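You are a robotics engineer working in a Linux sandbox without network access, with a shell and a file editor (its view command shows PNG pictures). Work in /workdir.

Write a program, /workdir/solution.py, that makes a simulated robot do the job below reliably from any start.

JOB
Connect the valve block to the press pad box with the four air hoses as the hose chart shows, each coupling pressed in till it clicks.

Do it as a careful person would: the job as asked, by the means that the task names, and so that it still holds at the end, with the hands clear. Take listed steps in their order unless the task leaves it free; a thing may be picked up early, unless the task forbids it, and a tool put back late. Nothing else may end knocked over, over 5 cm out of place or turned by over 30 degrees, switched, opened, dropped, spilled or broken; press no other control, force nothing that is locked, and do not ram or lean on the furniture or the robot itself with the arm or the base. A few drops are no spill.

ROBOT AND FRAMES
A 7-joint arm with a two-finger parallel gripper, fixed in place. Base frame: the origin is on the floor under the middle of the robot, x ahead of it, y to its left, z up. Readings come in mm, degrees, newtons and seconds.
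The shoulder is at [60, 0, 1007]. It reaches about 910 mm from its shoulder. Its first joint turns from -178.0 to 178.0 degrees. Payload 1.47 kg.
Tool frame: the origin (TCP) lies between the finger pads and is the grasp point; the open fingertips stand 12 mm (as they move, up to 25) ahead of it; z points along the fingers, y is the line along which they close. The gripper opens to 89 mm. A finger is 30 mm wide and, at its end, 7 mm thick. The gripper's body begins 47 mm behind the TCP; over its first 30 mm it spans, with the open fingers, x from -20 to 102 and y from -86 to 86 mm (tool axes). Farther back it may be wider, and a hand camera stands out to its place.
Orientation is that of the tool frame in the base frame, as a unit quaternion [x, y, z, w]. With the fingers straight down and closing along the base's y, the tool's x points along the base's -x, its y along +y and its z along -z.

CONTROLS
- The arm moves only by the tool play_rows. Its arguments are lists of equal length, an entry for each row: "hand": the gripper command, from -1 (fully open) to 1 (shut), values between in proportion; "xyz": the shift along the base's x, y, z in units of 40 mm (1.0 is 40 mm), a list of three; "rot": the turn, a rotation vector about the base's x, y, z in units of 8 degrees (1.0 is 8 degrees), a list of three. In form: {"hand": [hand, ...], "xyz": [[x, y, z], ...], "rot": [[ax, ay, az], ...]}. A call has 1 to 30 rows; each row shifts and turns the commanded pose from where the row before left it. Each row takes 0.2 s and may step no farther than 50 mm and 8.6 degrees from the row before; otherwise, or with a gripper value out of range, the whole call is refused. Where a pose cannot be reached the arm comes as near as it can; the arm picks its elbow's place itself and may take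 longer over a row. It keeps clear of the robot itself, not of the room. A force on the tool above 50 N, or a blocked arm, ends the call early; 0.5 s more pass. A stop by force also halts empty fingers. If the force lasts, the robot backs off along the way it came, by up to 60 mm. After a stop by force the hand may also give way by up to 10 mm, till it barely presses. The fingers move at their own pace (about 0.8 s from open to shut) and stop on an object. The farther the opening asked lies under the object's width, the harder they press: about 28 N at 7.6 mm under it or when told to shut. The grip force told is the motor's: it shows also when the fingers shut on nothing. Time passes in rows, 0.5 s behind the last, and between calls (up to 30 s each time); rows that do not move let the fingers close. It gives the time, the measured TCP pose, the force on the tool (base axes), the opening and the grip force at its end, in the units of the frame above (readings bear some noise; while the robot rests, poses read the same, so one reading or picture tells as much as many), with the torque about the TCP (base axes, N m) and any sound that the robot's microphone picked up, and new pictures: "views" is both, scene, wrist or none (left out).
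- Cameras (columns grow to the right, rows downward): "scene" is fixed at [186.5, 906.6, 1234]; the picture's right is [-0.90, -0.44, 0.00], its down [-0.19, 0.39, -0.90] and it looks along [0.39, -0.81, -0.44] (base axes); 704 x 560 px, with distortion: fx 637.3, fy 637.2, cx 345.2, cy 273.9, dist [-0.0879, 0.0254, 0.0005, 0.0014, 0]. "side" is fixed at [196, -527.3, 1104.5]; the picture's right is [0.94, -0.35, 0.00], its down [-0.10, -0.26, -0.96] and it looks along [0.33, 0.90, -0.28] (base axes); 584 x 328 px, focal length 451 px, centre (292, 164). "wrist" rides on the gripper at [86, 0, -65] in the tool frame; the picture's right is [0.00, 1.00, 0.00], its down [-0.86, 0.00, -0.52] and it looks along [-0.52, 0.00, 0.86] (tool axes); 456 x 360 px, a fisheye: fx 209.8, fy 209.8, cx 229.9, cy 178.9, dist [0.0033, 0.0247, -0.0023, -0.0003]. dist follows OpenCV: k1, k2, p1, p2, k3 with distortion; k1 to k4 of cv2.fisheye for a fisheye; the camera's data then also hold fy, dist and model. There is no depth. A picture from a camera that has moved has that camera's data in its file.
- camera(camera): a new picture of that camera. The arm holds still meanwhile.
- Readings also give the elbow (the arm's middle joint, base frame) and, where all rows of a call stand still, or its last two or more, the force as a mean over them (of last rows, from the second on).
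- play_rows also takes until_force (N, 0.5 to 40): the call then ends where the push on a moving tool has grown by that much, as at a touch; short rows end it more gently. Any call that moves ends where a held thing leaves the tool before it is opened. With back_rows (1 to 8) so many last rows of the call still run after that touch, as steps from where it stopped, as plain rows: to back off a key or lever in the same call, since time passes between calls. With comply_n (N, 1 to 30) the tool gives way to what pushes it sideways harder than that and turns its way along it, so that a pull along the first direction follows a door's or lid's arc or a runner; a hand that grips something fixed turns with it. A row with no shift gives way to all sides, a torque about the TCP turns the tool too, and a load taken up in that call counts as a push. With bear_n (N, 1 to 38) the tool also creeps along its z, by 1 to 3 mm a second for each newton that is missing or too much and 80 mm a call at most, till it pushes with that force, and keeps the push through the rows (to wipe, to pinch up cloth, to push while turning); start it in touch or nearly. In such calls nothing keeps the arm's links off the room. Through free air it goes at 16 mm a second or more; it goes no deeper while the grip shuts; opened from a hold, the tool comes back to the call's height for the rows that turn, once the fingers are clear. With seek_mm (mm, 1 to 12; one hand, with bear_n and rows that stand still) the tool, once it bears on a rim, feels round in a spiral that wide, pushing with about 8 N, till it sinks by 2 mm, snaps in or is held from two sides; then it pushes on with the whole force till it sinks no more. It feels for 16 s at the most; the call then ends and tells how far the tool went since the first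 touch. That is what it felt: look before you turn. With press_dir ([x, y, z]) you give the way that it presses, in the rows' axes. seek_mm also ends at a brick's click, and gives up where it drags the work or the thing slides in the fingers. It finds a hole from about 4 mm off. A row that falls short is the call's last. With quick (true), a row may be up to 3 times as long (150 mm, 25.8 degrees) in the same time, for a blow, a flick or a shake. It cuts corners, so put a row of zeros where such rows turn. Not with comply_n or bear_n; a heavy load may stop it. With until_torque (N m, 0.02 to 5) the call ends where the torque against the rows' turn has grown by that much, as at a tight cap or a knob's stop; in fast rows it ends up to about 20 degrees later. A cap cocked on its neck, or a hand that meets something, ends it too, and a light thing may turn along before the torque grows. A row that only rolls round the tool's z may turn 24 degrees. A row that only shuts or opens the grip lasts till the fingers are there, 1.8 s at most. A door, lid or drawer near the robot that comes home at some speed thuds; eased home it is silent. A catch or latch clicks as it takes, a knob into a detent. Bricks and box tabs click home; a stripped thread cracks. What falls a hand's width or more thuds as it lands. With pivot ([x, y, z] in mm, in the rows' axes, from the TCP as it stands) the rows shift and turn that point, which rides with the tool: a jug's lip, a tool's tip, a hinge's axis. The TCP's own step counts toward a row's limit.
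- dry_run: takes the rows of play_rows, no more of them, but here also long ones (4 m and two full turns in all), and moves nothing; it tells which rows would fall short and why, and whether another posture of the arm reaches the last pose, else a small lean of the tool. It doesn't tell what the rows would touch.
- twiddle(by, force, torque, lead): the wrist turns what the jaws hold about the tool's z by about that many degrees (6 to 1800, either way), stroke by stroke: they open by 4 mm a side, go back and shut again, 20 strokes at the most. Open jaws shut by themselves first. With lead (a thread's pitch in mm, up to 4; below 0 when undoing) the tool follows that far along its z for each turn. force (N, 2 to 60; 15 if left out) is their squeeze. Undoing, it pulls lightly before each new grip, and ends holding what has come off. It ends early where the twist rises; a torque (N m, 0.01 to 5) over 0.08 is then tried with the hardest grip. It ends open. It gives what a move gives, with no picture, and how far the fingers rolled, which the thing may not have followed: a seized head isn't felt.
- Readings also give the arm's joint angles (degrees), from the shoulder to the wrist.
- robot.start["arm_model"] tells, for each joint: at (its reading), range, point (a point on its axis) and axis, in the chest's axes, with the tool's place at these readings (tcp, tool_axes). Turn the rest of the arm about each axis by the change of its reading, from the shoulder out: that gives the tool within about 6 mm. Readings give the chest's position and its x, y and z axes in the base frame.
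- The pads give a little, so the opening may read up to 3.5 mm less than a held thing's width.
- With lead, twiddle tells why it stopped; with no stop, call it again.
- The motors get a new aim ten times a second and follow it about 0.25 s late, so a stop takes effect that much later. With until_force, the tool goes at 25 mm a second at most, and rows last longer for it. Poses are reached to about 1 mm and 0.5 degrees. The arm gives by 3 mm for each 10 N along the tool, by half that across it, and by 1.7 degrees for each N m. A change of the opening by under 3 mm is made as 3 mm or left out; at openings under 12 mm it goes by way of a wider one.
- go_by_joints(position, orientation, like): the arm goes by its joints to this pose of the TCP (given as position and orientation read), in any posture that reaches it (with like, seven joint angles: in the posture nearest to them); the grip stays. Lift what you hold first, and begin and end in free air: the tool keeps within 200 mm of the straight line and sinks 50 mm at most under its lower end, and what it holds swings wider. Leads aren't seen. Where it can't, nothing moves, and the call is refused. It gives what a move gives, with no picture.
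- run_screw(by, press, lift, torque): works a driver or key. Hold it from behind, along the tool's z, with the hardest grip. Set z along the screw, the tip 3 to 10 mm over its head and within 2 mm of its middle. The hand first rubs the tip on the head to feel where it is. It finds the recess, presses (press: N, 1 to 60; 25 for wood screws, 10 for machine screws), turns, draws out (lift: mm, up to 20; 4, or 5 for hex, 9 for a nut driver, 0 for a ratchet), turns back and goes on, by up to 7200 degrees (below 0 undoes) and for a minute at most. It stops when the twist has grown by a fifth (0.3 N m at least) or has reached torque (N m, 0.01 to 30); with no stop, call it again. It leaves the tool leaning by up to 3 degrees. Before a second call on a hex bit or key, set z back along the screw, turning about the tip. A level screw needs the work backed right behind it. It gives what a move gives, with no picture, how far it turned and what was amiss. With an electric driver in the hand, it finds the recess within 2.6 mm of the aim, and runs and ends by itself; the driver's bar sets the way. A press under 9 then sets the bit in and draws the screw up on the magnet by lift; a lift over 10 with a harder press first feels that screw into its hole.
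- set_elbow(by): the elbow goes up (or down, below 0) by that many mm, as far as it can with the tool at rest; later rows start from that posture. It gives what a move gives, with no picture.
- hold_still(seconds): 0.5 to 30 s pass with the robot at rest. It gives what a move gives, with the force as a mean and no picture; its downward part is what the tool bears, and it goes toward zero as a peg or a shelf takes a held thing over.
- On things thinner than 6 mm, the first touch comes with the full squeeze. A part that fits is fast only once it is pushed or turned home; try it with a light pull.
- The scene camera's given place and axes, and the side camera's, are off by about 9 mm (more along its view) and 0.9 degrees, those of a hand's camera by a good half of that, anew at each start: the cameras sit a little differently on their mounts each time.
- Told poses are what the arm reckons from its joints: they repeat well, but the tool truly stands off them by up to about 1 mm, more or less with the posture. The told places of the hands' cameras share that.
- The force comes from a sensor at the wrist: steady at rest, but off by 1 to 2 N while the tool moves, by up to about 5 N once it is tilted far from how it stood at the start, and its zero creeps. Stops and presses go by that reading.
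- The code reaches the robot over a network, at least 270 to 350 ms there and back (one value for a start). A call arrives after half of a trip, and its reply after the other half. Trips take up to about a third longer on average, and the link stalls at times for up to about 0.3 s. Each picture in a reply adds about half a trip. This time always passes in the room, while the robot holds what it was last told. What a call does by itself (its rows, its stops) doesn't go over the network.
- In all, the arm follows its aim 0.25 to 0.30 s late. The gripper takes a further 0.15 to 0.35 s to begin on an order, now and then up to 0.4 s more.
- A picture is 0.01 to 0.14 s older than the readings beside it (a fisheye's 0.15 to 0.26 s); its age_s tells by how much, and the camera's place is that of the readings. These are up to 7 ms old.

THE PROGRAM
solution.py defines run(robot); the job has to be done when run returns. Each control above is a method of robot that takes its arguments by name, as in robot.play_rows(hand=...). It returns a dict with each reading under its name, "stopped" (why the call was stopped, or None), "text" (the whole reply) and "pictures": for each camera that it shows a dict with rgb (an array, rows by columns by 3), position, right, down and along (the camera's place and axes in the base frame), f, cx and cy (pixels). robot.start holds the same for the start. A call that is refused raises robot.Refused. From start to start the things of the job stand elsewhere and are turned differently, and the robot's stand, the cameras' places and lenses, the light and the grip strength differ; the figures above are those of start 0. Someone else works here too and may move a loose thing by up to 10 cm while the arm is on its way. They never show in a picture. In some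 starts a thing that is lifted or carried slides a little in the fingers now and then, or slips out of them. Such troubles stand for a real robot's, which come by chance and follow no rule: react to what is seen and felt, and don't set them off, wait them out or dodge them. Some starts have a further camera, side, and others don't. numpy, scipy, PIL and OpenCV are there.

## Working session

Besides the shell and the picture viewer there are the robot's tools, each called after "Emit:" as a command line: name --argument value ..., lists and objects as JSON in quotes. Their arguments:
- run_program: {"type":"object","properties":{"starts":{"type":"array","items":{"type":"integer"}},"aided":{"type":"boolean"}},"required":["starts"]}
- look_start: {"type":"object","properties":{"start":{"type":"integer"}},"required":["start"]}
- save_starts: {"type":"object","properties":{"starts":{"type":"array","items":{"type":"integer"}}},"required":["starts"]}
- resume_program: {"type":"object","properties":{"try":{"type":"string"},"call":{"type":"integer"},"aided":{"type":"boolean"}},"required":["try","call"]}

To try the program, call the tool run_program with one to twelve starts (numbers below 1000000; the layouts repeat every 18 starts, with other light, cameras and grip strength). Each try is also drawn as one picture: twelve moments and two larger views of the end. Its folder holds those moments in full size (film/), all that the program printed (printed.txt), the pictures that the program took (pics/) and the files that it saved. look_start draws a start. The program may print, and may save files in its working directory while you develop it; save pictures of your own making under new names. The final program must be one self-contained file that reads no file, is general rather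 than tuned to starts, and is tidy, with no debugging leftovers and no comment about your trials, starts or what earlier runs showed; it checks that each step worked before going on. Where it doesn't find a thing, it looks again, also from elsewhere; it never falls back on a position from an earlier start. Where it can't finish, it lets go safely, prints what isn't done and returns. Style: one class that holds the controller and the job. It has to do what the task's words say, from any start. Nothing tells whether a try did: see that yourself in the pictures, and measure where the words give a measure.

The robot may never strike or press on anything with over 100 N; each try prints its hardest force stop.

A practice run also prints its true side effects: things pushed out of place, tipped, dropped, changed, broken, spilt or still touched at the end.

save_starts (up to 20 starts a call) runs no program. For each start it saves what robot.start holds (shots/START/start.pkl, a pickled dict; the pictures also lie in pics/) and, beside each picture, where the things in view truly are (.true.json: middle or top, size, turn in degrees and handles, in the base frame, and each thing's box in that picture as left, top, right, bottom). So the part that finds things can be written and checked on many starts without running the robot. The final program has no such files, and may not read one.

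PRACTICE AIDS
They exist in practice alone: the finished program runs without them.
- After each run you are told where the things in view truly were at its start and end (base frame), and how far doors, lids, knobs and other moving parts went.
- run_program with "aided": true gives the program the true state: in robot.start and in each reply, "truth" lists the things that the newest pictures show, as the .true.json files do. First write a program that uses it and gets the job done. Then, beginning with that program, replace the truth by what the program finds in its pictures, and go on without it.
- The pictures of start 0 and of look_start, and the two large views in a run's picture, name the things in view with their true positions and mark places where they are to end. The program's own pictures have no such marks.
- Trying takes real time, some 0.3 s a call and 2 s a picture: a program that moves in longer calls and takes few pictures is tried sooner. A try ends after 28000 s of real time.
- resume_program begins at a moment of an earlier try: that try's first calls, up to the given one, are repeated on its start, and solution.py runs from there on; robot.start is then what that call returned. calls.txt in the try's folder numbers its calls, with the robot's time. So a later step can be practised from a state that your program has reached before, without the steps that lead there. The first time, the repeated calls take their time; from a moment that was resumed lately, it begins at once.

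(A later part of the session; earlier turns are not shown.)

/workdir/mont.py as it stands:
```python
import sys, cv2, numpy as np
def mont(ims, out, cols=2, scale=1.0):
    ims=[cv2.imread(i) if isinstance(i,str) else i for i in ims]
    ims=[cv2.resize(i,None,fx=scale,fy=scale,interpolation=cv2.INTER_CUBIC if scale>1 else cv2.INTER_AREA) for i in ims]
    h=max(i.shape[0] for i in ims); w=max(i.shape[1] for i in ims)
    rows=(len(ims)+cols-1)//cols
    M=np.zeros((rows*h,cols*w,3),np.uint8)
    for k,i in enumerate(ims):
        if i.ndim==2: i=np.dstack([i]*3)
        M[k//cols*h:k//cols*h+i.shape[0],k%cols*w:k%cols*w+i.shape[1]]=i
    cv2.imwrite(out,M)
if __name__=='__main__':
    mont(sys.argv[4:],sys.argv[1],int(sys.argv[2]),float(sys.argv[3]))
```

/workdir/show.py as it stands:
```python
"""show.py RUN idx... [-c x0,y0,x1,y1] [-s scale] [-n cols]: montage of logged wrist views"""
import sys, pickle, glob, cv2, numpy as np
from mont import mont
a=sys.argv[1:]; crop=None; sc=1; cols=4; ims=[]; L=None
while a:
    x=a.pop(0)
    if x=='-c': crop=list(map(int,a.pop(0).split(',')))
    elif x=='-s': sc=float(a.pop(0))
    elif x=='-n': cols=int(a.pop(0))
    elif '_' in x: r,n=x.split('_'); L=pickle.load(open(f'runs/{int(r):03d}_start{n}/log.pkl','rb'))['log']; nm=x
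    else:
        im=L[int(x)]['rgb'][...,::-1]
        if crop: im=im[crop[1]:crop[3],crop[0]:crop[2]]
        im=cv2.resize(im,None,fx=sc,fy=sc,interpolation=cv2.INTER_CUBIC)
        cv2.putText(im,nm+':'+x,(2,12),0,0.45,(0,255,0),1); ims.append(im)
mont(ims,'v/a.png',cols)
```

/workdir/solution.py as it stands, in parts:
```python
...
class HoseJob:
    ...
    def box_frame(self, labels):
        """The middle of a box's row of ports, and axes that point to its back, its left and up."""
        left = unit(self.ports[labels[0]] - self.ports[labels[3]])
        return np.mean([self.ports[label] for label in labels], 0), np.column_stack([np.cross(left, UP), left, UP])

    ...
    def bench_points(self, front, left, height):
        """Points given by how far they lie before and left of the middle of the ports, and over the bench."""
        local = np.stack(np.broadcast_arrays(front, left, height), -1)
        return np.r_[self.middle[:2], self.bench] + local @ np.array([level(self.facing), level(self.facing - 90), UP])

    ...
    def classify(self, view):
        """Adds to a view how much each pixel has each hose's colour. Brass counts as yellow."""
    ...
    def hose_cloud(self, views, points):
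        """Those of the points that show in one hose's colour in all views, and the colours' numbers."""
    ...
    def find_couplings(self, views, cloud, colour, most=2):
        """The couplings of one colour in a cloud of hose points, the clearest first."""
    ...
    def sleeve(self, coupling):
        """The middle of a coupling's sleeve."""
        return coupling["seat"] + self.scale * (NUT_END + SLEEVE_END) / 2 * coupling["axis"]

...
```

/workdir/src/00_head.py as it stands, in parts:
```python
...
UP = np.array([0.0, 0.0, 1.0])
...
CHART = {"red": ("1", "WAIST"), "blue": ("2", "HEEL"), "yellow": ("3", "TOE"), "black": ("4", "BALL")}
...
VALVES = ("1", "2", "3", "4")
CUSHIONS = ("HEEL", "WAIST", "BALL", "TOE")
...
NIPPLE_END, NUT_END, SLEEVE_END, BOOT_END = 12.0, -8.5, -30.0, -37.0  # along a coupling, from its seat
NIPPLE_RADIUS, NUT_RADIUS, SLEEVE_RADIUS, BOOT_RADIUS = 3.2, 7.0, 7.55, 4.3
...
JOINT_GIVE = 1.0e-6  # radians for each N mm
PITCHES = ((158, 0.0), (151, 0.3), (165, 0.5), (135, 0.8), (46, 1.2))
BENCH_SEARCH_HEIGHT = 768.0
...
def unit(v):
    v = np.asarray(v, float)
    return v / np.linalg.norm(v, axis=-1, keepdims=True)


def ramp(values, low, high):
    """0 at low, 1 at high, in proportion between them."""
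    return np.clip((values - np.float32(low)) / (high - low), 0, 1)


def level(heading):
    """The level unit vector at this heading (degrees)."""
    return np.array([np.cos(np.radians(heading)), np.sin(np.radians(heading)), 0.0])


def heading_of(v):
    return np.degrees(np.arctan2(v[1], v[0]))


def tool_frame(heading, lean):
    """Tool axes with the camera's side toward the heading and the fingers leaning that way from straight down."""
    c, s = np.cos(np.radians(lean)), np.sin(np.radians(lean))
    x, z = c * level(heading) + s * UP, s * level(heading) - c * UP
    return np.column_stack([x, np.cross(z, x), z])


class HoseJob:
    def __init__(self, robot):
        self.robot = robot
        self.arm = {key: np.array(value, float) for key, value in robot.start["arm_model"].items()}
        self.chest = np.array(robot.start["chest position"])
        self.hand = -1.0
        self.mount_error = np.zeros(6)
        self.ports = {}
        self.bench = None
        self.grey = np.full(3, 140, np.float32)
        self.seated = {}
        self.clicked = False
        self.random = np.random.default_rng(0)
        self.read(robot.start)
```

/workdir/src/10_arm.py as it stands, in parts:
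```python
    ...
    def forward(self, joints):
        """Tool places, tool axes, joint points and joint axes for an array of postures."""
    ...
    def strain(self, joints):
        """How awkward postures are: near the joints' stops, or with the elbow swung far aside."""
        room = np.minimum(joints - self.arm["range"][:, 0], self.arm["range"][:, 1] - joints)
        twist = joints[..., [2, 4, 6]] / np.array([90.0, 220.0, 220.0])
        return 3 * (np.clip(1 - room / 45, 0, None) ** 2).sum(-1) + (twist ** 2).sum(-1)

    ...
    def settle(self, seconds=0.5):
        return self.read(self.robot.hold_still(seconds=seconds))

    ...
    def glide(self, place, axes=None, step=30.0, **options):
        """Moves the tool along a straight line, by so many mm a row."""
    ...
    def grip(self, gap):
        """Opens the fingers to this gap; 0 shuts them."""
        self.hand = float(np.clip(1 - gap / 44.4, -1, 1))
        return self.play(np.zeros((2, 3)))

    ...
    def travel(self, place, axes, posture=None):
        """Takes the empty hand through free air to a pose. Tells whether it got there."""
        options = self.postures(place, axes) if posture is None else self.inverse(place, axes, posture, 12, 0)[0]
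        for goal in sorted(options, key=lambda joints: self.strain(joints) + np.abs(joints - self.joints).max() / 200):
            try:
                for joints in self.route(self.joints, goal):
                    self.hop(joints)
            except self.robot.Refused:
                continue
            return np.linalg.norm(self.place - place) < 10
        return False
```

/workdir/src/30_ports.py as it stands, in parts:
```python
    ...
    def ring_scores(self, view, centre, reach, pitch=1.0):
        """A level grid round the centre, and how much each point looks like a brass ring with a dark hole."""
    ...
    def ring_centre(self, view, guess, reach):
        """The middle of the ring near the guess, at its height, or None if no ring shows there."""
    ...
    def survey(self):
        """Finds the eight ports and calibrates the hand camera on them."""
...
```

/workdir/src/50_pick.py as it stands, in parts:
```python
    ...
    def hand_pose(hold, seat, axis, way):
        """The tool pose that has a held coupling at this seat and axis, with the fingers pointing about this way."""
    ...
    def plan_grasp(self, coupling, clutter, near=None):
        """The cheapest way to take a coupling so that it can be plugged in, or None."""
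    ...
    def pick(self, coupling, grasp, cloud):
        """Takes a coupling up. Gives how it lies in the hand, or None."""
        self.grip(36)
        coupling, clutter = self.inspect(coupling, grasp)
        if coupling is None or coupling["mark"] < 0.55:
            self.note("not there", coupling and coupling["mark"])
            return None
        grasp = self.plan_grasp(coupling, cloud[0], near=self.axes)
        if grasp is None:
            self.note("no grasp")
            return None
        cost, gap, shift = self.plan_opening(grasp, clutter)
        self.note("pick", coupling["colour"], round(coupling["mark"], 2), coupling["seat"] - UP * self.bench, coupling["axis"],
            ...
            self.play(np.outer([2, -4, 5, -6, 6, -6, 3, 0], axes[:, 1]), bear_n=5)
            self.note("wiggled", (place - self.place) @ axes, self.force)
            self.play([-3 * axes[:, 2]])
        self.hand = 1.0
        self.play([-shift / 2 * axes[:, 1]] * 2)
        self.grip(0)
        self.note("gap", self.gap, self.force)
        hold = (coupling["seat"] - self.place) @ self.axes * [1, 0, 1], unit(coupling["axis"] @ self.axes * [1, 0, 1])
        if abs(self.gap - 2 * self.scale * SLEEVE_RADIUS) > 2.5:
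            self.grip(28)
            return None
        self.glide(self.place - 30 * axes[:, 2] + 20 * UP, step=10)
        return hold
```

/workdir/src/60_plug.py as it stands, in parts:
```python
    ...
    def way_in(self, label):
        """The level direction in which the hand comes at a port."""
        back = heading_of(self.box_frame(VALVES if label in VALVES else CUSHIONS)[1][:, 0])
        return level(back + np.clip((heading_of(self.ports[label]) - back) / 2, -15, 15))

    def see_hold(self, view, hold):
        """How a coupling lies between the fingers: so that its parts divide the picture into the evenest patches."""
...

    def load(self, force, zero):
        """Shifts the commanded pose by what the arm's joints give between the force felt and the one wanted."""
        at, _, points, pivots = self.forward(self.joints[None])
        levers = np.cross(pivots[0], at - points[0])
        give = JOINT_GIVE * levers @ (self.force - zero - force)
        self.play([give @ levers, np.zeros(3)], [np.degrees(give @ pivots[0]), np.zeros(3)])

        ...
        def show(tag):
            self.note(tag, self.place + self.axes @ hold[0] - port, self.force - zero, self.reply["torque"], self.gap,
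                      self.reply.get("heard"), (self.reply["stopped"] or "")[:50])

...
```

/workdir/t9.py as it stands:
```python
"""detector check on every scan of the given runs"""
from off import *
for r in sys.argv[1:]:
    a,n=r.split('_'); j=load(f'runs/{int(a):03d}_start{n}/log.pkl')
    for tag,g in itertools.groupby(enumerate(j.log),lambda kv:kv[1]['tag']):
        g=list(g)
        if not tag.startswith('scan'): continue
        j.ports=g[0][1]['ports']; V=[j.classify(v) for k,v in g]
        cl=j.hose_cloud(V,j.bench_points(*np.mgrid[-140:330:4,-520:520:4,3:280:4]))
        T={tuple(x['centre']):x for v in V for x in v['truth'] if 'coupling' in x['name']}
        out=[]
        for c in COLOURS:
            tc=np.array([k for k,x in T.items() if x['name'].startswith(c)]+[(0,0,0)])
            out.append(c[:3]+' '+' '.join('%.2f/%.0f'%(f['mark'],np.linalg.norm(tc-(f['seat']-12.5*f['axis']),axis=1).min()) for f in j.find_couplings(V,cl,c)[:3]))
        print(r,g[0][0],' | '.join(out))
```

```bash
cd /workdir && cat >> src/30_ports.py <<'E'
    def follow_box(self, labels, views):
        """Finds a box anew by the rings of its empty ports. Gives the labels of the rings that show."""
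        middle, axes = self.box_frame(labels)
        ports = np.array([self.ports[label] for label in labels])
        others = np.array([port for label, port in self.ports.items() if label not in labels])
        rings = []
        for view in sorted(views, key=lambda view: np.linalg.norm(view["position"] - middle)):
            grid, scores = self.ring_scores(view, middle, (160, 240))
            for peak in grid[(scores == ndimage.maximum_filter(scores, 15)) & (scores > 1.8)]:
                fresh = np.linalg.norm(np.vstack([others, *rings]) - peak, axis=1).min() > 20
                if fresh and unit(view["position"] - peak)[2] > 0.55:
                    ring = self.ring_centre(view, peak, 2)
                    rings += [] if ring is None else [ring]
        if not rings:
            return []
        tree, empty = cKDTree(rings), np.array([label not in self.seated for label in labels])
        guesses = [ports] + [ring + Rotation.from_rotvec(turn * UP, degrees=True).apply(ports - port)
                             for ring in rings for port in ports[empty] for turn in range(-30, 31)]

        def merit(guess):
            moved = np.linalg.norm(guess - ports, axis=1).mean()
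            return ramp(tree.query(guess[empty])[0], 6, 1).sum() - moved / 160 - (moved > 115)

        best = max(guesses, key=merit)
        gaps, nearest = tree.query(best)
        seen = gaps < 4
        if seen.any():
            best = best + (tree.data[nearest] - best)[seen].mean(0)
            self.note("box", labels[0], len(rings), seen.astype(int), (best - ports).mean(0))
            self.ports.update(zip(labels, np.where(seen[:, None], tree.data[nearest], best)))
        return [label for label, shows in zip(labels, seen) if shows]

E
python3 - <<'E'
s=open('/workdir/src/60_plug.py').read()
a=s.index('    def load(self')
s=s[:a]+'''    def load(self, force, shift=(0.0, 0.0, 0.0)):
        """Shifts the commanded pose by what the arm gives between the force felt and the one wanted."""
        at, _, points, pivots = self.forward(self.joints[None])
        levers = np.cross(pivots[0], at - points[0])
        excess = self.force - self.tare - force * UP
        give = JOINT_GIVE * levers @ (excess * [0.5, 0.5, 1])
        self.play([give @ levers + HAND_GIVE * excess + shift, np.zeros(3)], [np.degrees(give @ pivots[0]), np.zeros(3)])

    def unload(self):
        for _ in range(4):
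            if np.linalg.norm(self.force - self.tare) > 2.5:
                self.load(0)

    def stir(self, radius, turns=1):
        """Moves the tool round a small level circle."""
        path = [np.zeros(3)] + [radius * level(60 * i) for i in range(6 * turns + 1)] + [np.zeros(3)]
        self.play(np.diff(path, axis=0))

    def bear_down(self, point, anchor, forces, floor):
        """Presses down harder and harder, with a point of the tool kept over the anchor, till a click or the floor."""
        for force in forces:
            offset = self.place + self.axes @ point - anchor
            self.note("  bear", offset, self.force - self.tare, self.gap, self.clicked)
            if self.clicked or offset[2] < floor:
                break
            self.load(force, -0.8 * offset * [1, 1, 0])
            if not self.clicked and force in forces[1::2]:
                self.stir(1.3)
        self.note("  bore", self.place + self.axes @ point - anchor, self.force - self.tare, self.gap, self.clicked)

    def carry(self, hold, label):
        """Takes the held coupling to before its port, pointing down."""
        way = self.way_in(label)
        front = (self.place - self.middle) @ level(self.facing)
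        self.glide(np.r_[self.place[:2], max(self.place[2], self.bench + 110)], step=20)
        if front < 80:
            self.glide(self.place + (90 - front) * level(self.facing), step=20)
        postures = self.postures(*self.hand_pose(hold, self.ports[label], -UP, way))
        slant = unit(-UP + 0.45 * np.sign(hold[1][0]) * way)
        place, axes = self.hand_pose(hold, self.ports[label] - 100 * way + 60 * UP, slant, way)
        for posture in sorted(postures, key=lambda joints: self.strain(joints) + np.abs(joints - self.joints).sum() / 200):
            if self.travel(place, axes, posture):
                return True
        return False

    def holds_coupling(self):
        return abs(self.gap - 2 * self.scale * SLEEVE_RADIUS) < 2.0

    def insert(self, hold, label):
        """Puts the held coupling into its port and presses it. Tells whether its nipple is in the port."""
        way = self.way_in(label)
        for side in (25, -25):
            self.glide(*self.hand_pose(hold, self.ports[label] - 55 * way + side * np.cross(UP, way) + 35 * UP, -UP, way), step=15)
            view = self.look()
            if label in self.follow_box(VALVES if label in VALVES else CUSHIONS, [view]):
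                break
        if not self.holds_coupling():
            return False
        seen, _ = self.see_hold(view, hold)
        port, way = self.ports[label], self.way_in(label)
        length = NIPPLE_END * self.scale
        self.glide(*self.hand_pose(hold, port - 35 * way + (length + 5) * UP, -UP, way), step=15)
        self.glide(*self.hand_pose(hold, port + (length + 4) * UP, -UP, way), step=10)
        self.look()
        self.tare, self.clicked = self.force, False

        def offset():
            return self.place + self.axes @ hold[0] - port

        self.glide(*self.hand_pose(hold, port + 3 * UP, -UP, way), step=2, until_force=3)
        self.load(5)
        if offset()[2] > length - 5:
            self.stir(1.8)
            self.load(6)
        self.note("  in", offset(), self.force - self.tare)
        if offset()[2] > length - 2.5:
            self.play(np.zeros((8, 3)), bear_n=8, seek_mm=6, press_dir=[0, 0, -1])
            self.load(6)
            self.note("  seek", offset(), self.force - self.tare)
            port = port + offset() * [1, 1, 0]
        if not self.clicked and offset()[2] > length - 2.5:
            self.unload()
            return False
        self.bear_down(hold[0], port, (10, 14, 18, 22, 26, 29, 32, 35), 1.0)
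        self.unload()
        return True

    def press_home(self, hold, label):
        """Presses a coupling that stands in its port home by its shoulder."""
        corner = np.array([15.0 * np.sign(hold[1][0]), 0.0, 24.0])
        shoulder = self.ports[label] - self.scale * SLEEVE_END * UP
        self.grip(22)
        self.glide(shoulder + 12 * UP - self.axes @ corner, step=12)
        self.grip(10.5)
        self.settle()
        self.tare = self.force
        self.glide(shoulder - self.axes @ corner, step=2, until_force=3)
        self.bear_down(corner, shoulder, (8, 16, 22, 28, 33, 38, 41, 43), -3.0)
        self.unload()

    def put_down(self):
        """Lays what the fingers hold on the bench before the boxes."""
        left = np.clip((self.place - self.middle) @ level(self.facing - 90), -170, 170)
        axes = tool_frame(heading_of(self.axes[:, 1]) + 90, 15)
        self.glide(self.place + 25 * UP, step=15)
        self.glide(self.bench_points(135, left, 100), axes, step=15)
        self.glide(self.bench_points(135, left, 35), step=10, until_force=3)
        self.grip(30)

    def plug(self, hold, label):
        """Plugs the held coupling into its port and lets go of it. Tells whether it clicked."""
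        if not (self.carry(hold, label) and self.insert(hold, label)):
            self.note("put down", self.gap)
            self.put_down()
            return False
        if not self.clicked:
            self.press_home(hold, label)
        self.grip(24)
        self.glide(self.place - 60 * self.axes[:, 2], step=15)
        self.look()
        self.glide(self.place + 70 * level(self.facing) + 30 * UP, tool_frame(heading_of(self.axes[:, 1]) + 90, -45 * np.sign(hold[1][0])), step=20)
        return self.clicked

'''
open('/workdir/src/60_plug.py','w').write(s)
s=open('/workdir/src/00_head.py').read()
s=s.replace('''PITCHES = ((158, 0.0), (151, 0.3), (165, 0.5), (135, 0.8), (46, 1.2))''','''HAND_GIVE = np.array([0.1, 0.1, 0.25])  # mm for each N
PITCHES = ((158, 0.0), (151, 0.3), (165, 0.5), (140, 0.8))
CLEAR_MARKS = {"red": 0.56, "blue": 0.44, "yellow": 0.64, "black": 0.56}''')
s=s.replace('''        self.clicked = False
''','''        self.clicked = False
        self.tare = np.zeros(3)
        self.failures = []
''')
open('/workdir/src/00_head.py','w').write(s)
s=open('/workdir/src/10_arm.py').read()
s=s.replace('''            except self.robot.Refused:
''','''            except self.robot.Refused as refusal:
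                self.note("refused", joints, str(refusal)[:200])
''')
open('/workdir/src/10_arm.py','w').write(s)
s=open('/workdir/src/50_pick.py').read()
s=s.replace('coupling["mark"] < 0.55','coupling["mark"] < CLEAR_MARKS[coupling["colour"]]').replace("if abs(self.gap - 2 * self.scale * SLEEVE_RADIUS) > 2.5:","if not self.holds_coupling():")
open('/workdir/src/50_pick.py','w').write(s)
E
cat > src/70_job.py <<'E'
    # ------------------------------------------------------------------ the job

    def scan(self):
        """Looks along the bench. Gives the views and the points of the hoses in them."""
        self.glide(np.r_[self.place[:2], max(self.place[2], self.bench + 150)])
        self.grip(89)
        spots = [self.bench_points(front, left, 230) for front, left in ((220, 240), (170, 80), (230, -80), (180, -240))]
        if np.linalg.norm(spots[-1] - self.place) < np.linalg.norm(spots[0] - self.place):
            spots.reverse()
        views = [self.classify(self.look()) for spot in spots
                 if any(self.travel(spot, tool_frame(self.facing + 180, lean)) for lean in (38, 22))]
        for labels in (VALVES, CUSHIONS):
            for label in self.follow_box(labels, views):
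                self.seated.pop(label, None)
        return views, self.hose_cloud(views, self.bench_points(*np.mgrid[-140:330:4, -520:520:4, 3:280:4]))

    def next_move(self, views, cloud):
        """The coupling to plug in next, its grasp and its port's label, or None."""
        moves = []
        for colour, labels in CHART.items():
            empty = [label for label in labels if label not in self.seated]
            found = [coupling for coupling in (self.find_couplings(views, cloud, colour) if empty else ())
                     if coupling["mark"] > CLEAR_MARKS[colour]
                     and all(np.linalg.norm(self.sleeve(coupling) - self.ports[label] - 19 * UP) > 14 for label in self.seated)]
            for coupling in found[:len(empty)]:
                grasp = self.plan_grasp(coupling, cloud[0])
                self.note("  option", colour, round(coupling["mark"], 2), grasp and round(grasp["cost"], 1))
                if grasp is None:
                    continue
                label = max(empty, key=lambda label: (self.ports[label] - coupling["seat"]) @ coupling["axis"])
                cost = grasp["cost"] + 3 * len(empty) + (coupling["seat"] - self.middle) @ level(self.facing) / 60
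                cost += 2 * sum(np.linalg.norm(place - coupling["seat"]) < 15 for place in self.failures)
                moves.append((cost, coupling, grasp, label))
        return min(moves, key=lambda move: move[0])[1:] if moves else None

    def connect(self):
        self.survey()
        for _ in range(self.limit):
            self.tag = "scan"
            views, cloud = self.scan()
            if len(self.seated) == len(self.ports):
                break
            move = self.next_move(views, cloud)
            if move is None:
                break
            coupling, grasp, label = move
            self.tag = "inspect"
            hold = self.pick(coupling, grasp, cloud)
            self.tag, self.held = "held", hold
            if hold is not None and self.plug(hold, label):
                self.seated[label] = coupling["colour"]
            else:
                self.failures.append(coupling["seat"])
            self.note("RESULT", coupling["colour"], label, label in self.seated)
E
cat > dev.py <<'E'


import pickle, time, traceback
np.set_printoptions(precision=1, suppress=True, linewidth=200, legacy='1.25')
class Dev(HoseJob):
    def __init__(self, robot):
        self.log = []; self.trace = []; self.notes = []; self.scenes = []
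        cam = robot.camera
        class Proxy:
            def __getattr__(p, name): return getattr(robot, name)
            def camera(p, **kw):
                r = cam(**kw); self.truth = r.get('truth'); return r
        super().__init__(Proxy())
    def look(self):
        v = super().look(); self.log.append(v)
        v.update(t=self.reply['t'], joints=self.joints, truth=self.truth, hold=getattr(self, 'held', None), tag=getattr(self, 'tag', ''), ports=dict(self.ports), seated=dict(self.seated))
        return v
    def scan(self, *a, **k):
        r = super().scan(*a, **k)
        self.scenes.append(cv2.imencode('.jpg', self.robot.camera(camera='scene')['pictures']['scene']['rgb'][..., ::-1])[1])
        return r
    def read(self, r):
        super().read(r)
        if r.get('heard') not in (None, 'snap'): self.note('HEARD', r['heard'])
        if r.get('stopped') and 'changed by' not in r['stopped']: self.note('STOPPED', r['stopped'][:150])
        return r
    def play(self, shifts, turns=None, **o):
        a = (self.place, self.axes, self.force, self.joints)
        r = super().play(shifts, turns, **o)
        self.trace.append((r['t'], np.sum(shifts, 0), None if turns is None else np.sum(turns, 0), len(shifts), o, a, (self.place, self.axes, self.force, r['torque'], self.gap, r.get('heard'))))
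        return r
    def note(self, *a):
        self.notes.append('[%d|%d] ' % (self.reply['t'], len(self.log)) + ' '.join(map(str, a)))
    def dump(self):
        self.log = [{k: x for k, x in v.items() if k not in ('classes', 'open', 'slender')} for v in self.log]
        st = {k: v for k, v in self.__dict__.items() if k not in ('robot', 'reply')}
        pickle.dump(st, open('log.pkl', 'wb'))
        open('notes.txt', 'w').write('\n'.join(self.notes) + '\n')
        print(len(self.seated), 'seated;', ' '.join(n.split()[3] + n.split()[4][0] for n in self.notes if 'RESULT' in n))
E
cat > exp.py <<'E'
def run(robot):
    j = Dev(robot); j.limit = 11
    try:
        j.connect()
    except Exception:
        print(traceback.format_exc()[-600:])
    finally:
        j.dump()
E
cat src/*.py dev.py exp.py > solution.py
cat > t6.py <<'E'
from off import *
j=load('runs/012_start0/log.pkl'); j.seated={}
for V in (j.log[6:10],j.log[14:15],j.log[42:43]):
    for L in (VALVES,CUSHIONS): print(j.follow_box(L,V))
E
python3 t6.py
```

```text
box 1 4 [1 1 1 1] [-0.29  0.12  0.  ]
['1', '2', '3', '4']
box HEEL 4 [1 1 1 1] [-0.24 -0.12  0.  ]
['HEEL', 'WAIST', 'BALL', 'TOE']
box 1 3 [0 1 1 1] [0.49 0.23 0.  ]
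['2', '3', '4']
box HEEL 1 [1 0 0 0] [ 0.95 -0.33  0.  ]
['HEEL']
[]
box HEEL 4 [1 1 1 1] [-0.08  0.53  0.  ]
['HEEL', 'WAIST', 'BALL', 'TOE']
```

Emit:
run_program --starts '[4,8,0,12]' --aided true

```text
start 4: the program ran to its end; ended at 1012 s after 602 calls; force stops 0; side effects: none; picture: runs/013_start4/film.png
truly, at the start (base frame, mm): red air hose middle [452.0, 394.0, 729.0]; red coupling middle [476.0, 247.0, 732.0], turned -50.0 degrees; red coupling middle [516.0, 264.0, 732.0], turned 21.0 degrees; blue air hose middle [539.0, -113.0, 730.0]; blue coupling middle [460.0, 9.0, 732.0], turned 21.0 degrees; blue coupling middle [489.0, 26.0, 732.0], turned 6.0 degrees; yellow air hose middle [443.0, 304.0, 726.0]; yellow coupling middle [499.0, 168.0, 732.0], turned -145.0 degrees; yellow coupling middle [537.0, 190.0, 731.0], turned -149.0 degrees; black air hose middle [578.0, -63.0, 727.0]; black coupling middle [550.0, 73.0, 732.0], turned -10.0 degrees; black coupling middle [584.0, 89.0, 732.0], turned 177.0 degrees; press pad box middle [720.0, 25.0, 749.0], turned -86.0 degrees; valve block middle [689.0, 311.0, 750.0], turned -85.0 degrees
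truly, at the end (base frame, mm): red air hose middle [658.0, 195.0, 808.0]; red coupling middle [669.0, 56.0, 775.0], turned -44.0 degrees; red coupling middle [734.0, 178.0, 732.0], turned 93.0 degrees; blue air hose middle [692.0, 195.0, 871.0]; blue coupling middle [665.0, 122.0, 775.0], turned 90.0 degrees; blue coupling middle [636.0, 306.0, 775.0], turned 24.0 degrees; yellow air hose middle [702.0, 99.0, 883.0]; yellow coupling middle [651.0, 256.0, 775.0], turned -171.0 degrees; yellow coupling middle [678.0, -79.0, 775.0], turned 168.0 degrees; black air hose middle [723.0, 109.0, 893.0]; black coupling middle [674.0, -12.0, 775.0], turned 63.0 degrees; black coupling middle [665.0, 206.0, 775.0], turned 22.0 degrees; press pad box middle [720.0, 25.0, 749.0], turned -86.0 degrees
6 seated; 4T BALLT TOET 3F 3T 2T WAISTT HEELT 3F

start 8: the program ran to its end; ended at 1082 s after 654 calls; force stops 0; side effects: none; picture: runs/013_start8/film.png
truly, at the start (base frame, mm): red air hose middle [570.0, 362.0, 730.0]; red coupling middle [517.0, 224.0, 734.0], turned 5.0 degrees; red coupling middle [559.0, 214.0, 734.0], turned 161.0 degrees; blue air hose middle [434.0, -132.0, 730.0]; blue coupling middle [475.0, 10.0, 734.0], turned 151.0 degrees; blue coupling middle [514.0, -8.0, 734.0], turned -22.0 degrees; yellow air hose middle [674.0, 366.0, 730.0]; yellow coupling middle [583.0, 249.0, 734.0], turned 134.0 degrees; yellow coupling middle [648.0, 214.0, 734.0], turned 150.0 degrees; black air hose middle [545.0, -24.0, 730.0]; black coupling middle [534.0, 131.0, 734.0], turned 166.0 degrees; black coupling middle [594.0, 111.0, 734.0], turned 156.0 degrees
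truly, at the end (base frame, mm): red air hose middle [717.0, 142.0, 883.0]; red coupling middle [753.0, 323.0, 779.0], turned 130.0 degrees; red coupling middle [655.0, 6.0, 779.0], turned 174.0 degrees; blue air hose middle [749.0, 142.0, 884.0]; blue coupling middle [673.0, 73.0, 780.0], turned 62.0 degrees; blue coupling middle [741.0, 270.0, 779.0], turned 2.0 degrees; yellow air hose middle [693.0, 50.0, 889.0]; yellow coupling middle [731.0, 217.0, 779.0], turned 154.0 degrees; yellow coupling middle [619.0, -128.0, 779.0], turned 168.0 degrees; black air hose middle [720.0, 65.0, 903.0]; black coupling middle [637.0, -61.0, 779.0], turned 32.0 degrees; black coupling middle [720.0, 165.0, 779.0], turned -2.0 degrees; press pad box middle [694.0, -41.0, 752.0], turned -105.0 degrees
8 seated; 4T BALLF BALLT TOET 3T 2T HEELT WAISTT 1T

start 0: the program ran to its end; ended at 818 s after 499 calls; force stops 0; side effects: none; picture: runs/013_start0/film.png
truly, at the start (base frame, mm): red air hose middle [509.0, 481.0, 740.0]; red coupling middle [432.0, 359.0, 738.0], turned -26.0 degrees; red coupling middle [466.0, 345.0, 739.0], turned -23.0 degrees; blue air hose middle [543.0, -34.0, 735.0]; blue coupling middle [469.0, 95.0, 738.0], turned 35.0 degrees; blue coupling middle [509.0, 108.0, 739.0], turned -55.0 degrees; yellow air hose middle [516.0, 431.0, 735.0]; yellow coupling middle [528.0, 286.0, 738.0], turned -169.0 degrees; yellow coupling middle [567.0, 292.0, 738.0], turned -168.0 degrees; black air hose middle [557.0, 62.0, 739.0]; black coupling middle [559.0, 206.0, 739.0], turned -77.0 degrees; black coupling middle [578.0, 205.0, 738.0], turned 177.0 degrees
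truly, at the end (base frame, mm): red air hose middle [642.0, 349.0, 877.0]; red coupling middle [617.0, 521.0, 781.0], turned -12.0 degrees; red coupling middle [641.0, 175.0, 781.0], turned 6.0 degrees; blue air hose middle [642.0, 391.0, 868.0]; blue coupling middle [621.0, 471.0, 781.0], turned 20.0 degrees; blue coupling middle [591.0, 466.0, 751.0], turned 11.0 degrees; yellow air hose middle [663.0, 235.0, 881.0]; yellow coupling middle [626.0, 419.0, 781.0], turned -170.0 degrees; yellow coupling middle [652.0, 43.0, 781.0], turned -172.0 degrees; black air hose middle [656.0, 243.0, 865.0]; black coupling middle [630.0, 369.0, 781.0], turned 24.0 degrees; black coupling middle [646.0, 109.0, 781.0], turned 41.0 degrees; press pad box middle [690.0, 146.0, 755.0], turned -85.0 degrees
7 seated; TOET WAISTT 1T 3T 4T BALLT 2T

start 12: the program ran to its end; ended at 961 s after 601 calls; force stops 0; side effects: none; picture: runs/013_start12/film.png
truly, at the start (base frame, mm): red air hose middle [545.0, 428.0, 741.0]; red coupling middle [449.0, 307.0, 743.0], turned -24.0 degrees; red coupling middle [488.0, 304.0, 743.0], turned 150.0 degrees; blue air hose middle [471.0, -98.0, 740.0]; blue coupling middle [476.0, 52.0, 743.0], turned 167.0 degrees; blue coupling middle [500.0, 43.0, 743.0], turned -132.0 degrees; yellow air hose middle [560.0, 446.0, 743.0]; yellow coupling middle [558.0, 303.0, 743.0], turned -172.0 degrees; yellow coupling middle [605.0, 306.0, 743.0], turned -169.0 degrees; black air hose middle [546.0, -9.0, 739.0]; black coupling middle [563.0, 138.0, 743.0], turned 125.0 degrees; black coupling middle [606.0, 126.0, 743.0], turned 149.0 degrees; press pad box middle [710.0, 52.0, 761.0], turned -93.0 degrees
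truly, at the end (base frame, mm): red air hose middle [679.0, 251.0, 881.0]; red coupling middle [663.0, 90.0, 787.0], turned -59.0 degrees; red coupling middle [696.0, 421.0, 787.0], turned -91.0 degrees; blue air hose middle [524.0, 289.0, 810.0]; blue coupling middle [404.0, 211.0, 623.0], turned -88.0 degrees; blue coupling middle [687.0, 369.0, 787.0], turned 6.0 degrees; yellow air hose middle [692.0, 138.0, 891.0]; yellow coupling middle [655.0, -48.0, 788.0], turned 4.0 degrees; yellow coupling middle [679.0, 316.0, 787.0], turned -24.0 degrees; black air hose middle [717.0, 144.0, 904.0]; black coupling middle [659.0, 21.0, 787.0], turned 58.0 degrees; black coupling middle [670.0, 263.0, 787.0], turned 4.0 degrees; press pad box middle [710.0, 52.0, 761.0], turned -93.0 degrees
7 seated; 4T BALLT TOEF TOEF TOET 3T WAISTT 1T 2T
```

```bash
cd /workdir; grep -v -E "bear|option|\] box" runs/013_start4/notes.txt | cut -c1-170; grep -E "\] box" runs/013_start4/notes.txt | grep -E " -?[0-9]{2}\.|[ -][2-9]\."; cat > scenes.py <<'E'
import sys,pickle,cv2,numpy as np
from mont import mont
ims=[];cols=4;sc=.62
for x in sys.argv[1:]:
    if x[0]=='s': sc=float(x[1:]); continue
    if x[0]=='n': cols=int(x[1:]); continue
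    if '_' in x: r,n=x.split('_'); S=pickle.load(open(f'runs/{int(r):03d}_start{n}/log.pkl','rb'))['scenes']; nm=x; continue
    for k in (range(len(S)) if x=='all' else [int(x)]):
        im=cv2.resize(cv2.imdecode(S[k],1),None,fx=sc,fy=sc,interpolation=cv2.INTER_AREA); cv2.putText(im,f'{nm}:{k}',(2,12),0,.45,(0,255,0)); ims.append(im)
mont(ims,'v/a.png',cols)
E
```

```text
[92|13] pick black 0.75 [583.  102.4   8. ] [-0.1  1.   0. ] 158 0 6.7 0.7 0.0 28 -1.6
[100|13] down [-0.3  0.1 -0.3] None
[103|13] gap 15.3 [-0.1 -0.2  0.6]
[116|14] hold 0.1 2.0 -1.57 -0.96
[129|15]   in [-0.2 -0.1  7.6] [1.1 0.5 4.8]
[137|15]   bore [-0.8 -0.1 -1.4] [ 1.   1.  16.9] 15.3 True
[145|16] RESULT black 4 True
[198|23] pick black 0.73 [519.  134.9   7.4] [-1.   0.1 -0. ] 158 0 6.7 1.6 0.3 28 0.0
[206|23] down [0.  0.6 0.2] None
[209|23] gap 15.3 [ 0.4  0.  -0.5]
[221|24] hold 1.9 8.0 -1.57 -1.0
[233|25]   in [-1.5  0.5  9.7] [-1.8  0.4  5.6]
[252|25]   seek [3.  0.  3.9] [-0.9  1.3  5.3]
[264|25]   bore [-1.1  0.1 -1.8] [ 1.6  0.2 22.2] 15.3 True
[272|26] RESULT black BALL True
[320|33] pick yellow 0.85 [543.1 179.4   7.8] [ 0.5 -0.9  0. ] 158 0 6.7 0.7 0.0 28 0.0
[329|33] down [ 0.1 -0.5  0.1] None
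[332|33] gap 15.3 [0.6 0.7 0.3]
[344|34] hold -0.2 0.0 -1.33 -0.63
[357|35]   in [-1.   0.5  7.5] [ 0.7 -0.6  5.5]
[364|35]   bore [-0.8  0.2 -1. ] [ 0.6 -0.2 19.2] 15.3 True
[374|36] RESULT yellow TOE True
[420|43] pick yellow 0.79 [428.5  16.4   7.9] [-0.9 -0.5  0. ] 158 0 6.7 0.5 33.5 20 -2.4
[429|43] down [-0.5  0.3  0.9] None
[432|43] gap 15.3 [0.9 0.  1.6]
[444|44] hold 4.0 -2.0 -0.77 -0.43
[456|45]   in [-0.2  0.  15.4] [0.2 0.3 6.5]
[475|45]   seek [-3.1  3.9 13.2] [-1.2 -0.4  6.1]
[476|45] put down 15.3
[485|45] RESULT yellow 3 False
[536|52] pick yellow 0.86 [513.6 280.   12. ] [-0.8  0.5 -0.2] 158 15 11 0.5 19.3 20 1.2
[544|52] down [-0.3 -0.3 -0.1] None
[547|52] gap 15.3 [ 0.1 -0.8  1.9]
[562|54] hold 0.7 1.0 -1.23 -0.68
[575|55]   in [-0.5 -0.4  8.6] [0.9 0.1 5.7]
[586|55]   bore [-0.6 -0.3 -0.6] [ 2.8  1.4 20.2] 15.3 True
[594|56] RESULT yellow 3 True
[642|63] pick blue 0.69 [435.2   1.2   7.9] [-0.8  0.6  0. ] 158 0 6.7 0.5 24.0 28 -6.4
[650|63] down [0.5 0.1 0.3] None
[653|63] gap 15.3 [ 0.6 -0.2  0.2]
[670|65] hold -0.2 0.0 -1.36 -0.76
[682|66]   in [-0.4 -0.4  7.6] [0.5 0.5 5. ]
[690|66]   bore [-0.4 -0.2 -1.1] [ 0.8  0.6 16.9] 15.3 True
[698|67] RESULT blue 2 True
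[745|74] pick red 0.71 [654.  102.9  45.2] [-0.  -1.  -0.1] 165 0 8.5 3.0 4.1 20 -0.6
[754|74] down [-0.1 -0.4 -0.2] None
[757|74] gap 15.3 [ 0.4 -0.3  0.7]
[774|76] hold 0.7 -1.0 -0.86 -0.5
[786|77]   in [ 0.4 -0.2  9.6] [1.6 0.2 5.3]
[804|77]   seek [ 0.1 -0.2  5. ] [ 0.5 -1.2  7.2]
[815|77]   bore [ 0.1 -0.  -0.3] [ 2.2  0.7 20.3] 15.3 True
[826|78] RESULT red WAIST True
[873|85] pick blue 0.71 [505.4 349.8   7.8] [-0.6  0.8  0. ] 158 0 6.7 0.8 0.2 28 0.0
[881|85] down [-0.4  0.4  0.1] None
[885|85] gap 15.3 [ 0.4 -0.2  0.5]
[897|86] hold -0.8 0.0 -1.87 -1.01
[909|87]   in [-0.6 -0.2  7.9] [-1.8 -0.1  6.5]
[919|87]   bore [-0.8 -0.1 -1.5] [ 2.2  0.5 14.6] 15.3 True
[927|88] RESULT blue HEEL True
[967|95] pick yellow 0.74 [651.8 255.3  39.8] [ 0.1 -0.1 -1. ] 151 15 11 2.1 38.7 20 2.4
[976|95] down [-0.1  1.3 14.6] stopped in row 7: the force on the tool changed by as much as was asked; the commanded pose now lies on the row's line, as far along as the
[978|95] wiggled [-0.2  1.7 13.7] [-2.9  3.5  5.8]
[982|95] gap 0.0 [0.  3.2 4. ]
[984|95] RESULT yellow 3 False
[845|82] box 1 2 [1 0 0 0] [ -5.2 -23.8   0. ]
```

```bash
cd /workdir && python3 show.py -n 4 13_4 27 37 43 44 46 53 57 68 74 76 79 89; for n in 8 0 12; do echo; grep -v -E "bear|option|\] box|down \[.*None|gap 15|RESULT.*True" runs/013_start$n/notes.txt | cut -c1-130 | grep -v -E "hold|bore.*True|  in " ; done
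```

```text
[96|13] pick black 0.78 [596.2 124.    8.2] [0.3 1.  0. ] 158 0 6.7 0.7 0.0 28 0.0
[201|23] pick black 0.77 [578.  169.7   6.8] [-0.8  0.6 -0.2] 158 345 8.5 0.4 1.3 28 0.0
[214|23] gap 16.0 [ 0.2 -0.4  0.6]
[220|23] refused [ 23.7   6.  -23.8 158.6  11.5 -27.7  -1.1] it found no way there; nothing moved
[220|23] put down 15.7
[229|23] RESULT black BALL False
[282|30] pick black 0.73 [517.8  30.9   7.2] [-1.   0.1 -0.2] 158 345 8.5 0.1 14.5 28 -6.2
[397|40] pick yellow 0.89 [643.1 202.    8.1] [-0.3 -1.   0. ] 165 0 6.7 1.6 0.0 28 0.0
[410|40] gap 16.0 [0.2 0.2 0.6]
[454|42]   bore [-0.5 -0.2 -0.7] [-1.8  0.  24.8] 15.7 False
[534|50] pick yellow 0.87 [531.  175.8   7.7] [-0.6  0.8 -0. ] 158 0 6.7 1.2 0.4 28 0.0
[546|50] gap 16.0 [-0.1 -0.1  0.8]
[590|52]   bore [ 0.7 -0.3  1.3] [ 2.7  0.6 33. ] 15.7 False
[665|60] pick blue 0.78 [521.5   0.1   8.1] [0.4 0.9 0. ] 158 0 6.7 0.6 0.0 28 0.0
[678|60] gap 16.0 [ 0.1 -0.4  1. ]
[681|60] refused [ 45.3  35.9  -6.7  97.9 114.1 -23.5 -84.9] it found no way there; nothing moved
[761|70] pick blue 0.73 [495.4 160.6   6.8] [-1.   0.1 -0.1] 158 8 8.5 0.1 0.5 28 0.0
[774|70] gap 16.0 [ 0.1 -0.3  1.1]
[865|80] pick red 0.72 [523.3 207.9   8.2] [-0.3 -0.9  0. ] 158 0 6.7 0.8 23.0 28 6.2
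[874|80] down [ 0.  -0.5  8.4] stopped in row 8: the force on the tool changed by as much as was asked; the commanded pose now lie
[877|80] wiggled [-0.5 -0.7  1.3] [0.9 0.6 5. ]
[919|82]   bore [-0.6  0.4  0.7] [ 0.2  0.6 23. ] 15.7 False
[1000|90] pick red 0.82 [508.8 140.4   6.2] [-1.   0.1 -0.2] 158 8 8.5 0.1 1.9 24 2.1
[1012|90] gap 16.0 [0.  0.  0.6]
[1018|90] refused [ 38.1  44.8   7.3  81.2 115.9 -34.4 -92.3] it found no way there; nothing moved

[98|13] pick yellow 0.89 [570.3 279.7   7.8] [ 0.2 -1.   0. ] 158 0 6.7 0.7 0.3 28 1.6
[203|23] pick red 0.79 [542.4 198.8  11.1] [-0.  -1.   0.1] 151 0 6.7 1.9 36.0 20 -2.5
[308|33] pick red 0.87 [557.4 284.1   8.7] [-0.9  0.2 -0.5] 158 15 11 0.5 13.5 28 -6.5
[328|33] refused [ 56.8  45.2   7.   80.9 114.8 -35.2 -90.4] it found no way there; nothing moved
[416|43] pick yellow 0.88 [452.2 256.9   5.7] [-1.   0.2 -0.2] 158 -8 11 0.0 2.0 24 -2.3
[428|43] gap 14.8 [0.5 0.7 2.8]
[528|53] pick black 0.7 [562.8 217.9   7.5] [ 0.1  1.  -0. ] 158 0 6.7 0.8 19.1 28 6.5
[537|53] down [ 0.  -0.3  9.7] stopped in row 8: the force on the tool changed by as much as was asked; the commanded pose now lie
[540|53] wiggled [-0.3  1.   1.1] [ 0.5 -1.5  3.2]
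[578|55]   seek [1.5 1.6 4.1] [-0.1 -0.3  5.6]
[638|63] pick black 0.79 [558.7 416.3   6.7] [-0.5  0.8 -0.2] 158 345 8.5 0.6 0.5 28 0.0
[738|73] pick blue 0.78 [429.6 137.9   7.7] [-0.7  0.7  0. ] 158 0 6.7 0.5 0.5 28 0.0
[754|73] refused [ 58.4  35.3   0.5  98.3 109.4 -26.8 -82.3] it found no way there; nothing moved

[91|13] pick black 0.73 [607.8 138.2   8.1] [0.3 1.  0. ] 158 0 6.7 0.7 0.0 28 0.0
[189|23] pick black 0.75 [519.  191.3   6. ] [-1.   0.2 -0.2] 158 0 11 0.3 0.7 28 0.0
[299|33] pick yellow 0.87 [608.3 293.7   8. ] [ 0.3 -1.   0. ] 158 0 6.7 0.8 0.6 28 0.0
[318|33] refused [-10.3   4.7   4.1 156.3  -3.5 -24.8   1.1] it found no way there; nothing moved
[318|33] put down 15.6
[327|33] RESULT yellow TOE False
[381|40] pick yellow 0.86 [556.1   8.6   8. ] [-0.3 -0.9  0. ] 158 0 6.7 0.9 0.0 28 0.0
[399|40] refused [-10.1   4.5   3.9 156.3  -3.5 -24.4   1.2] it found no way there; nothing moved
[399|40] put down 15.6
[408|40] RESULT yellow TOE False
[451|47] pick yellow 0.78 [520.6   1.7   6. ] [-0.8 -0.5 -0.2] 158 0 11 0.1 23.6 28 -6.3
[460|47] down [-0.  -0.3  7.2] stopped in row 8: the force on the tool changed by as much as was asked; the commanded pose now lie
[463|47] wiggled [-0.2  0.6  1.5] [-0.2  0.8  3.1]
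[552|57] pick yellow 0.87 [501.9 -39.2   6.3] [-0.4 -0.9 -0.1] 158 0 11 0.1 7.4 24 3.2
[568|57] refused [ 60.2  31.7 -14.6 105.6 114.7 -23.6 -78.5] it found no way there; nothing moved
[597|59]   seek [2.3 0.4 6.6] [-1.1 -1.8  6.8]
[657|67] pick red 0.81 [492.2 185.2   5. ] [-1.   0.  -0.3] 158 0 11 0.0 10.3 28 -6.3
[768|77] pick red 0.78 [586.7 130.7   7.1] [-0.8 -0.3 -0.5] 158 -8 11 0.3 0.5 28 0.0
[787|77] refused [ 43.6  50.5  16.2  71.7 112.3 -45.8 -89.9] it found no way there; nothing moved
[819|79]   seek [ 2.9 -0.4  3.7] [0.6 0.1 5.1]
[885|87] pick blue 0.69 [487.3  58.2   8. ] [-0.  1.  0.] 158 0 6.7 0.6 20.5 28 -6.3
[900|87] refused [ 52.   36.5  -1.5  95.1 114.3 -30.6 -82.9] it found no way there; nothing moved
```

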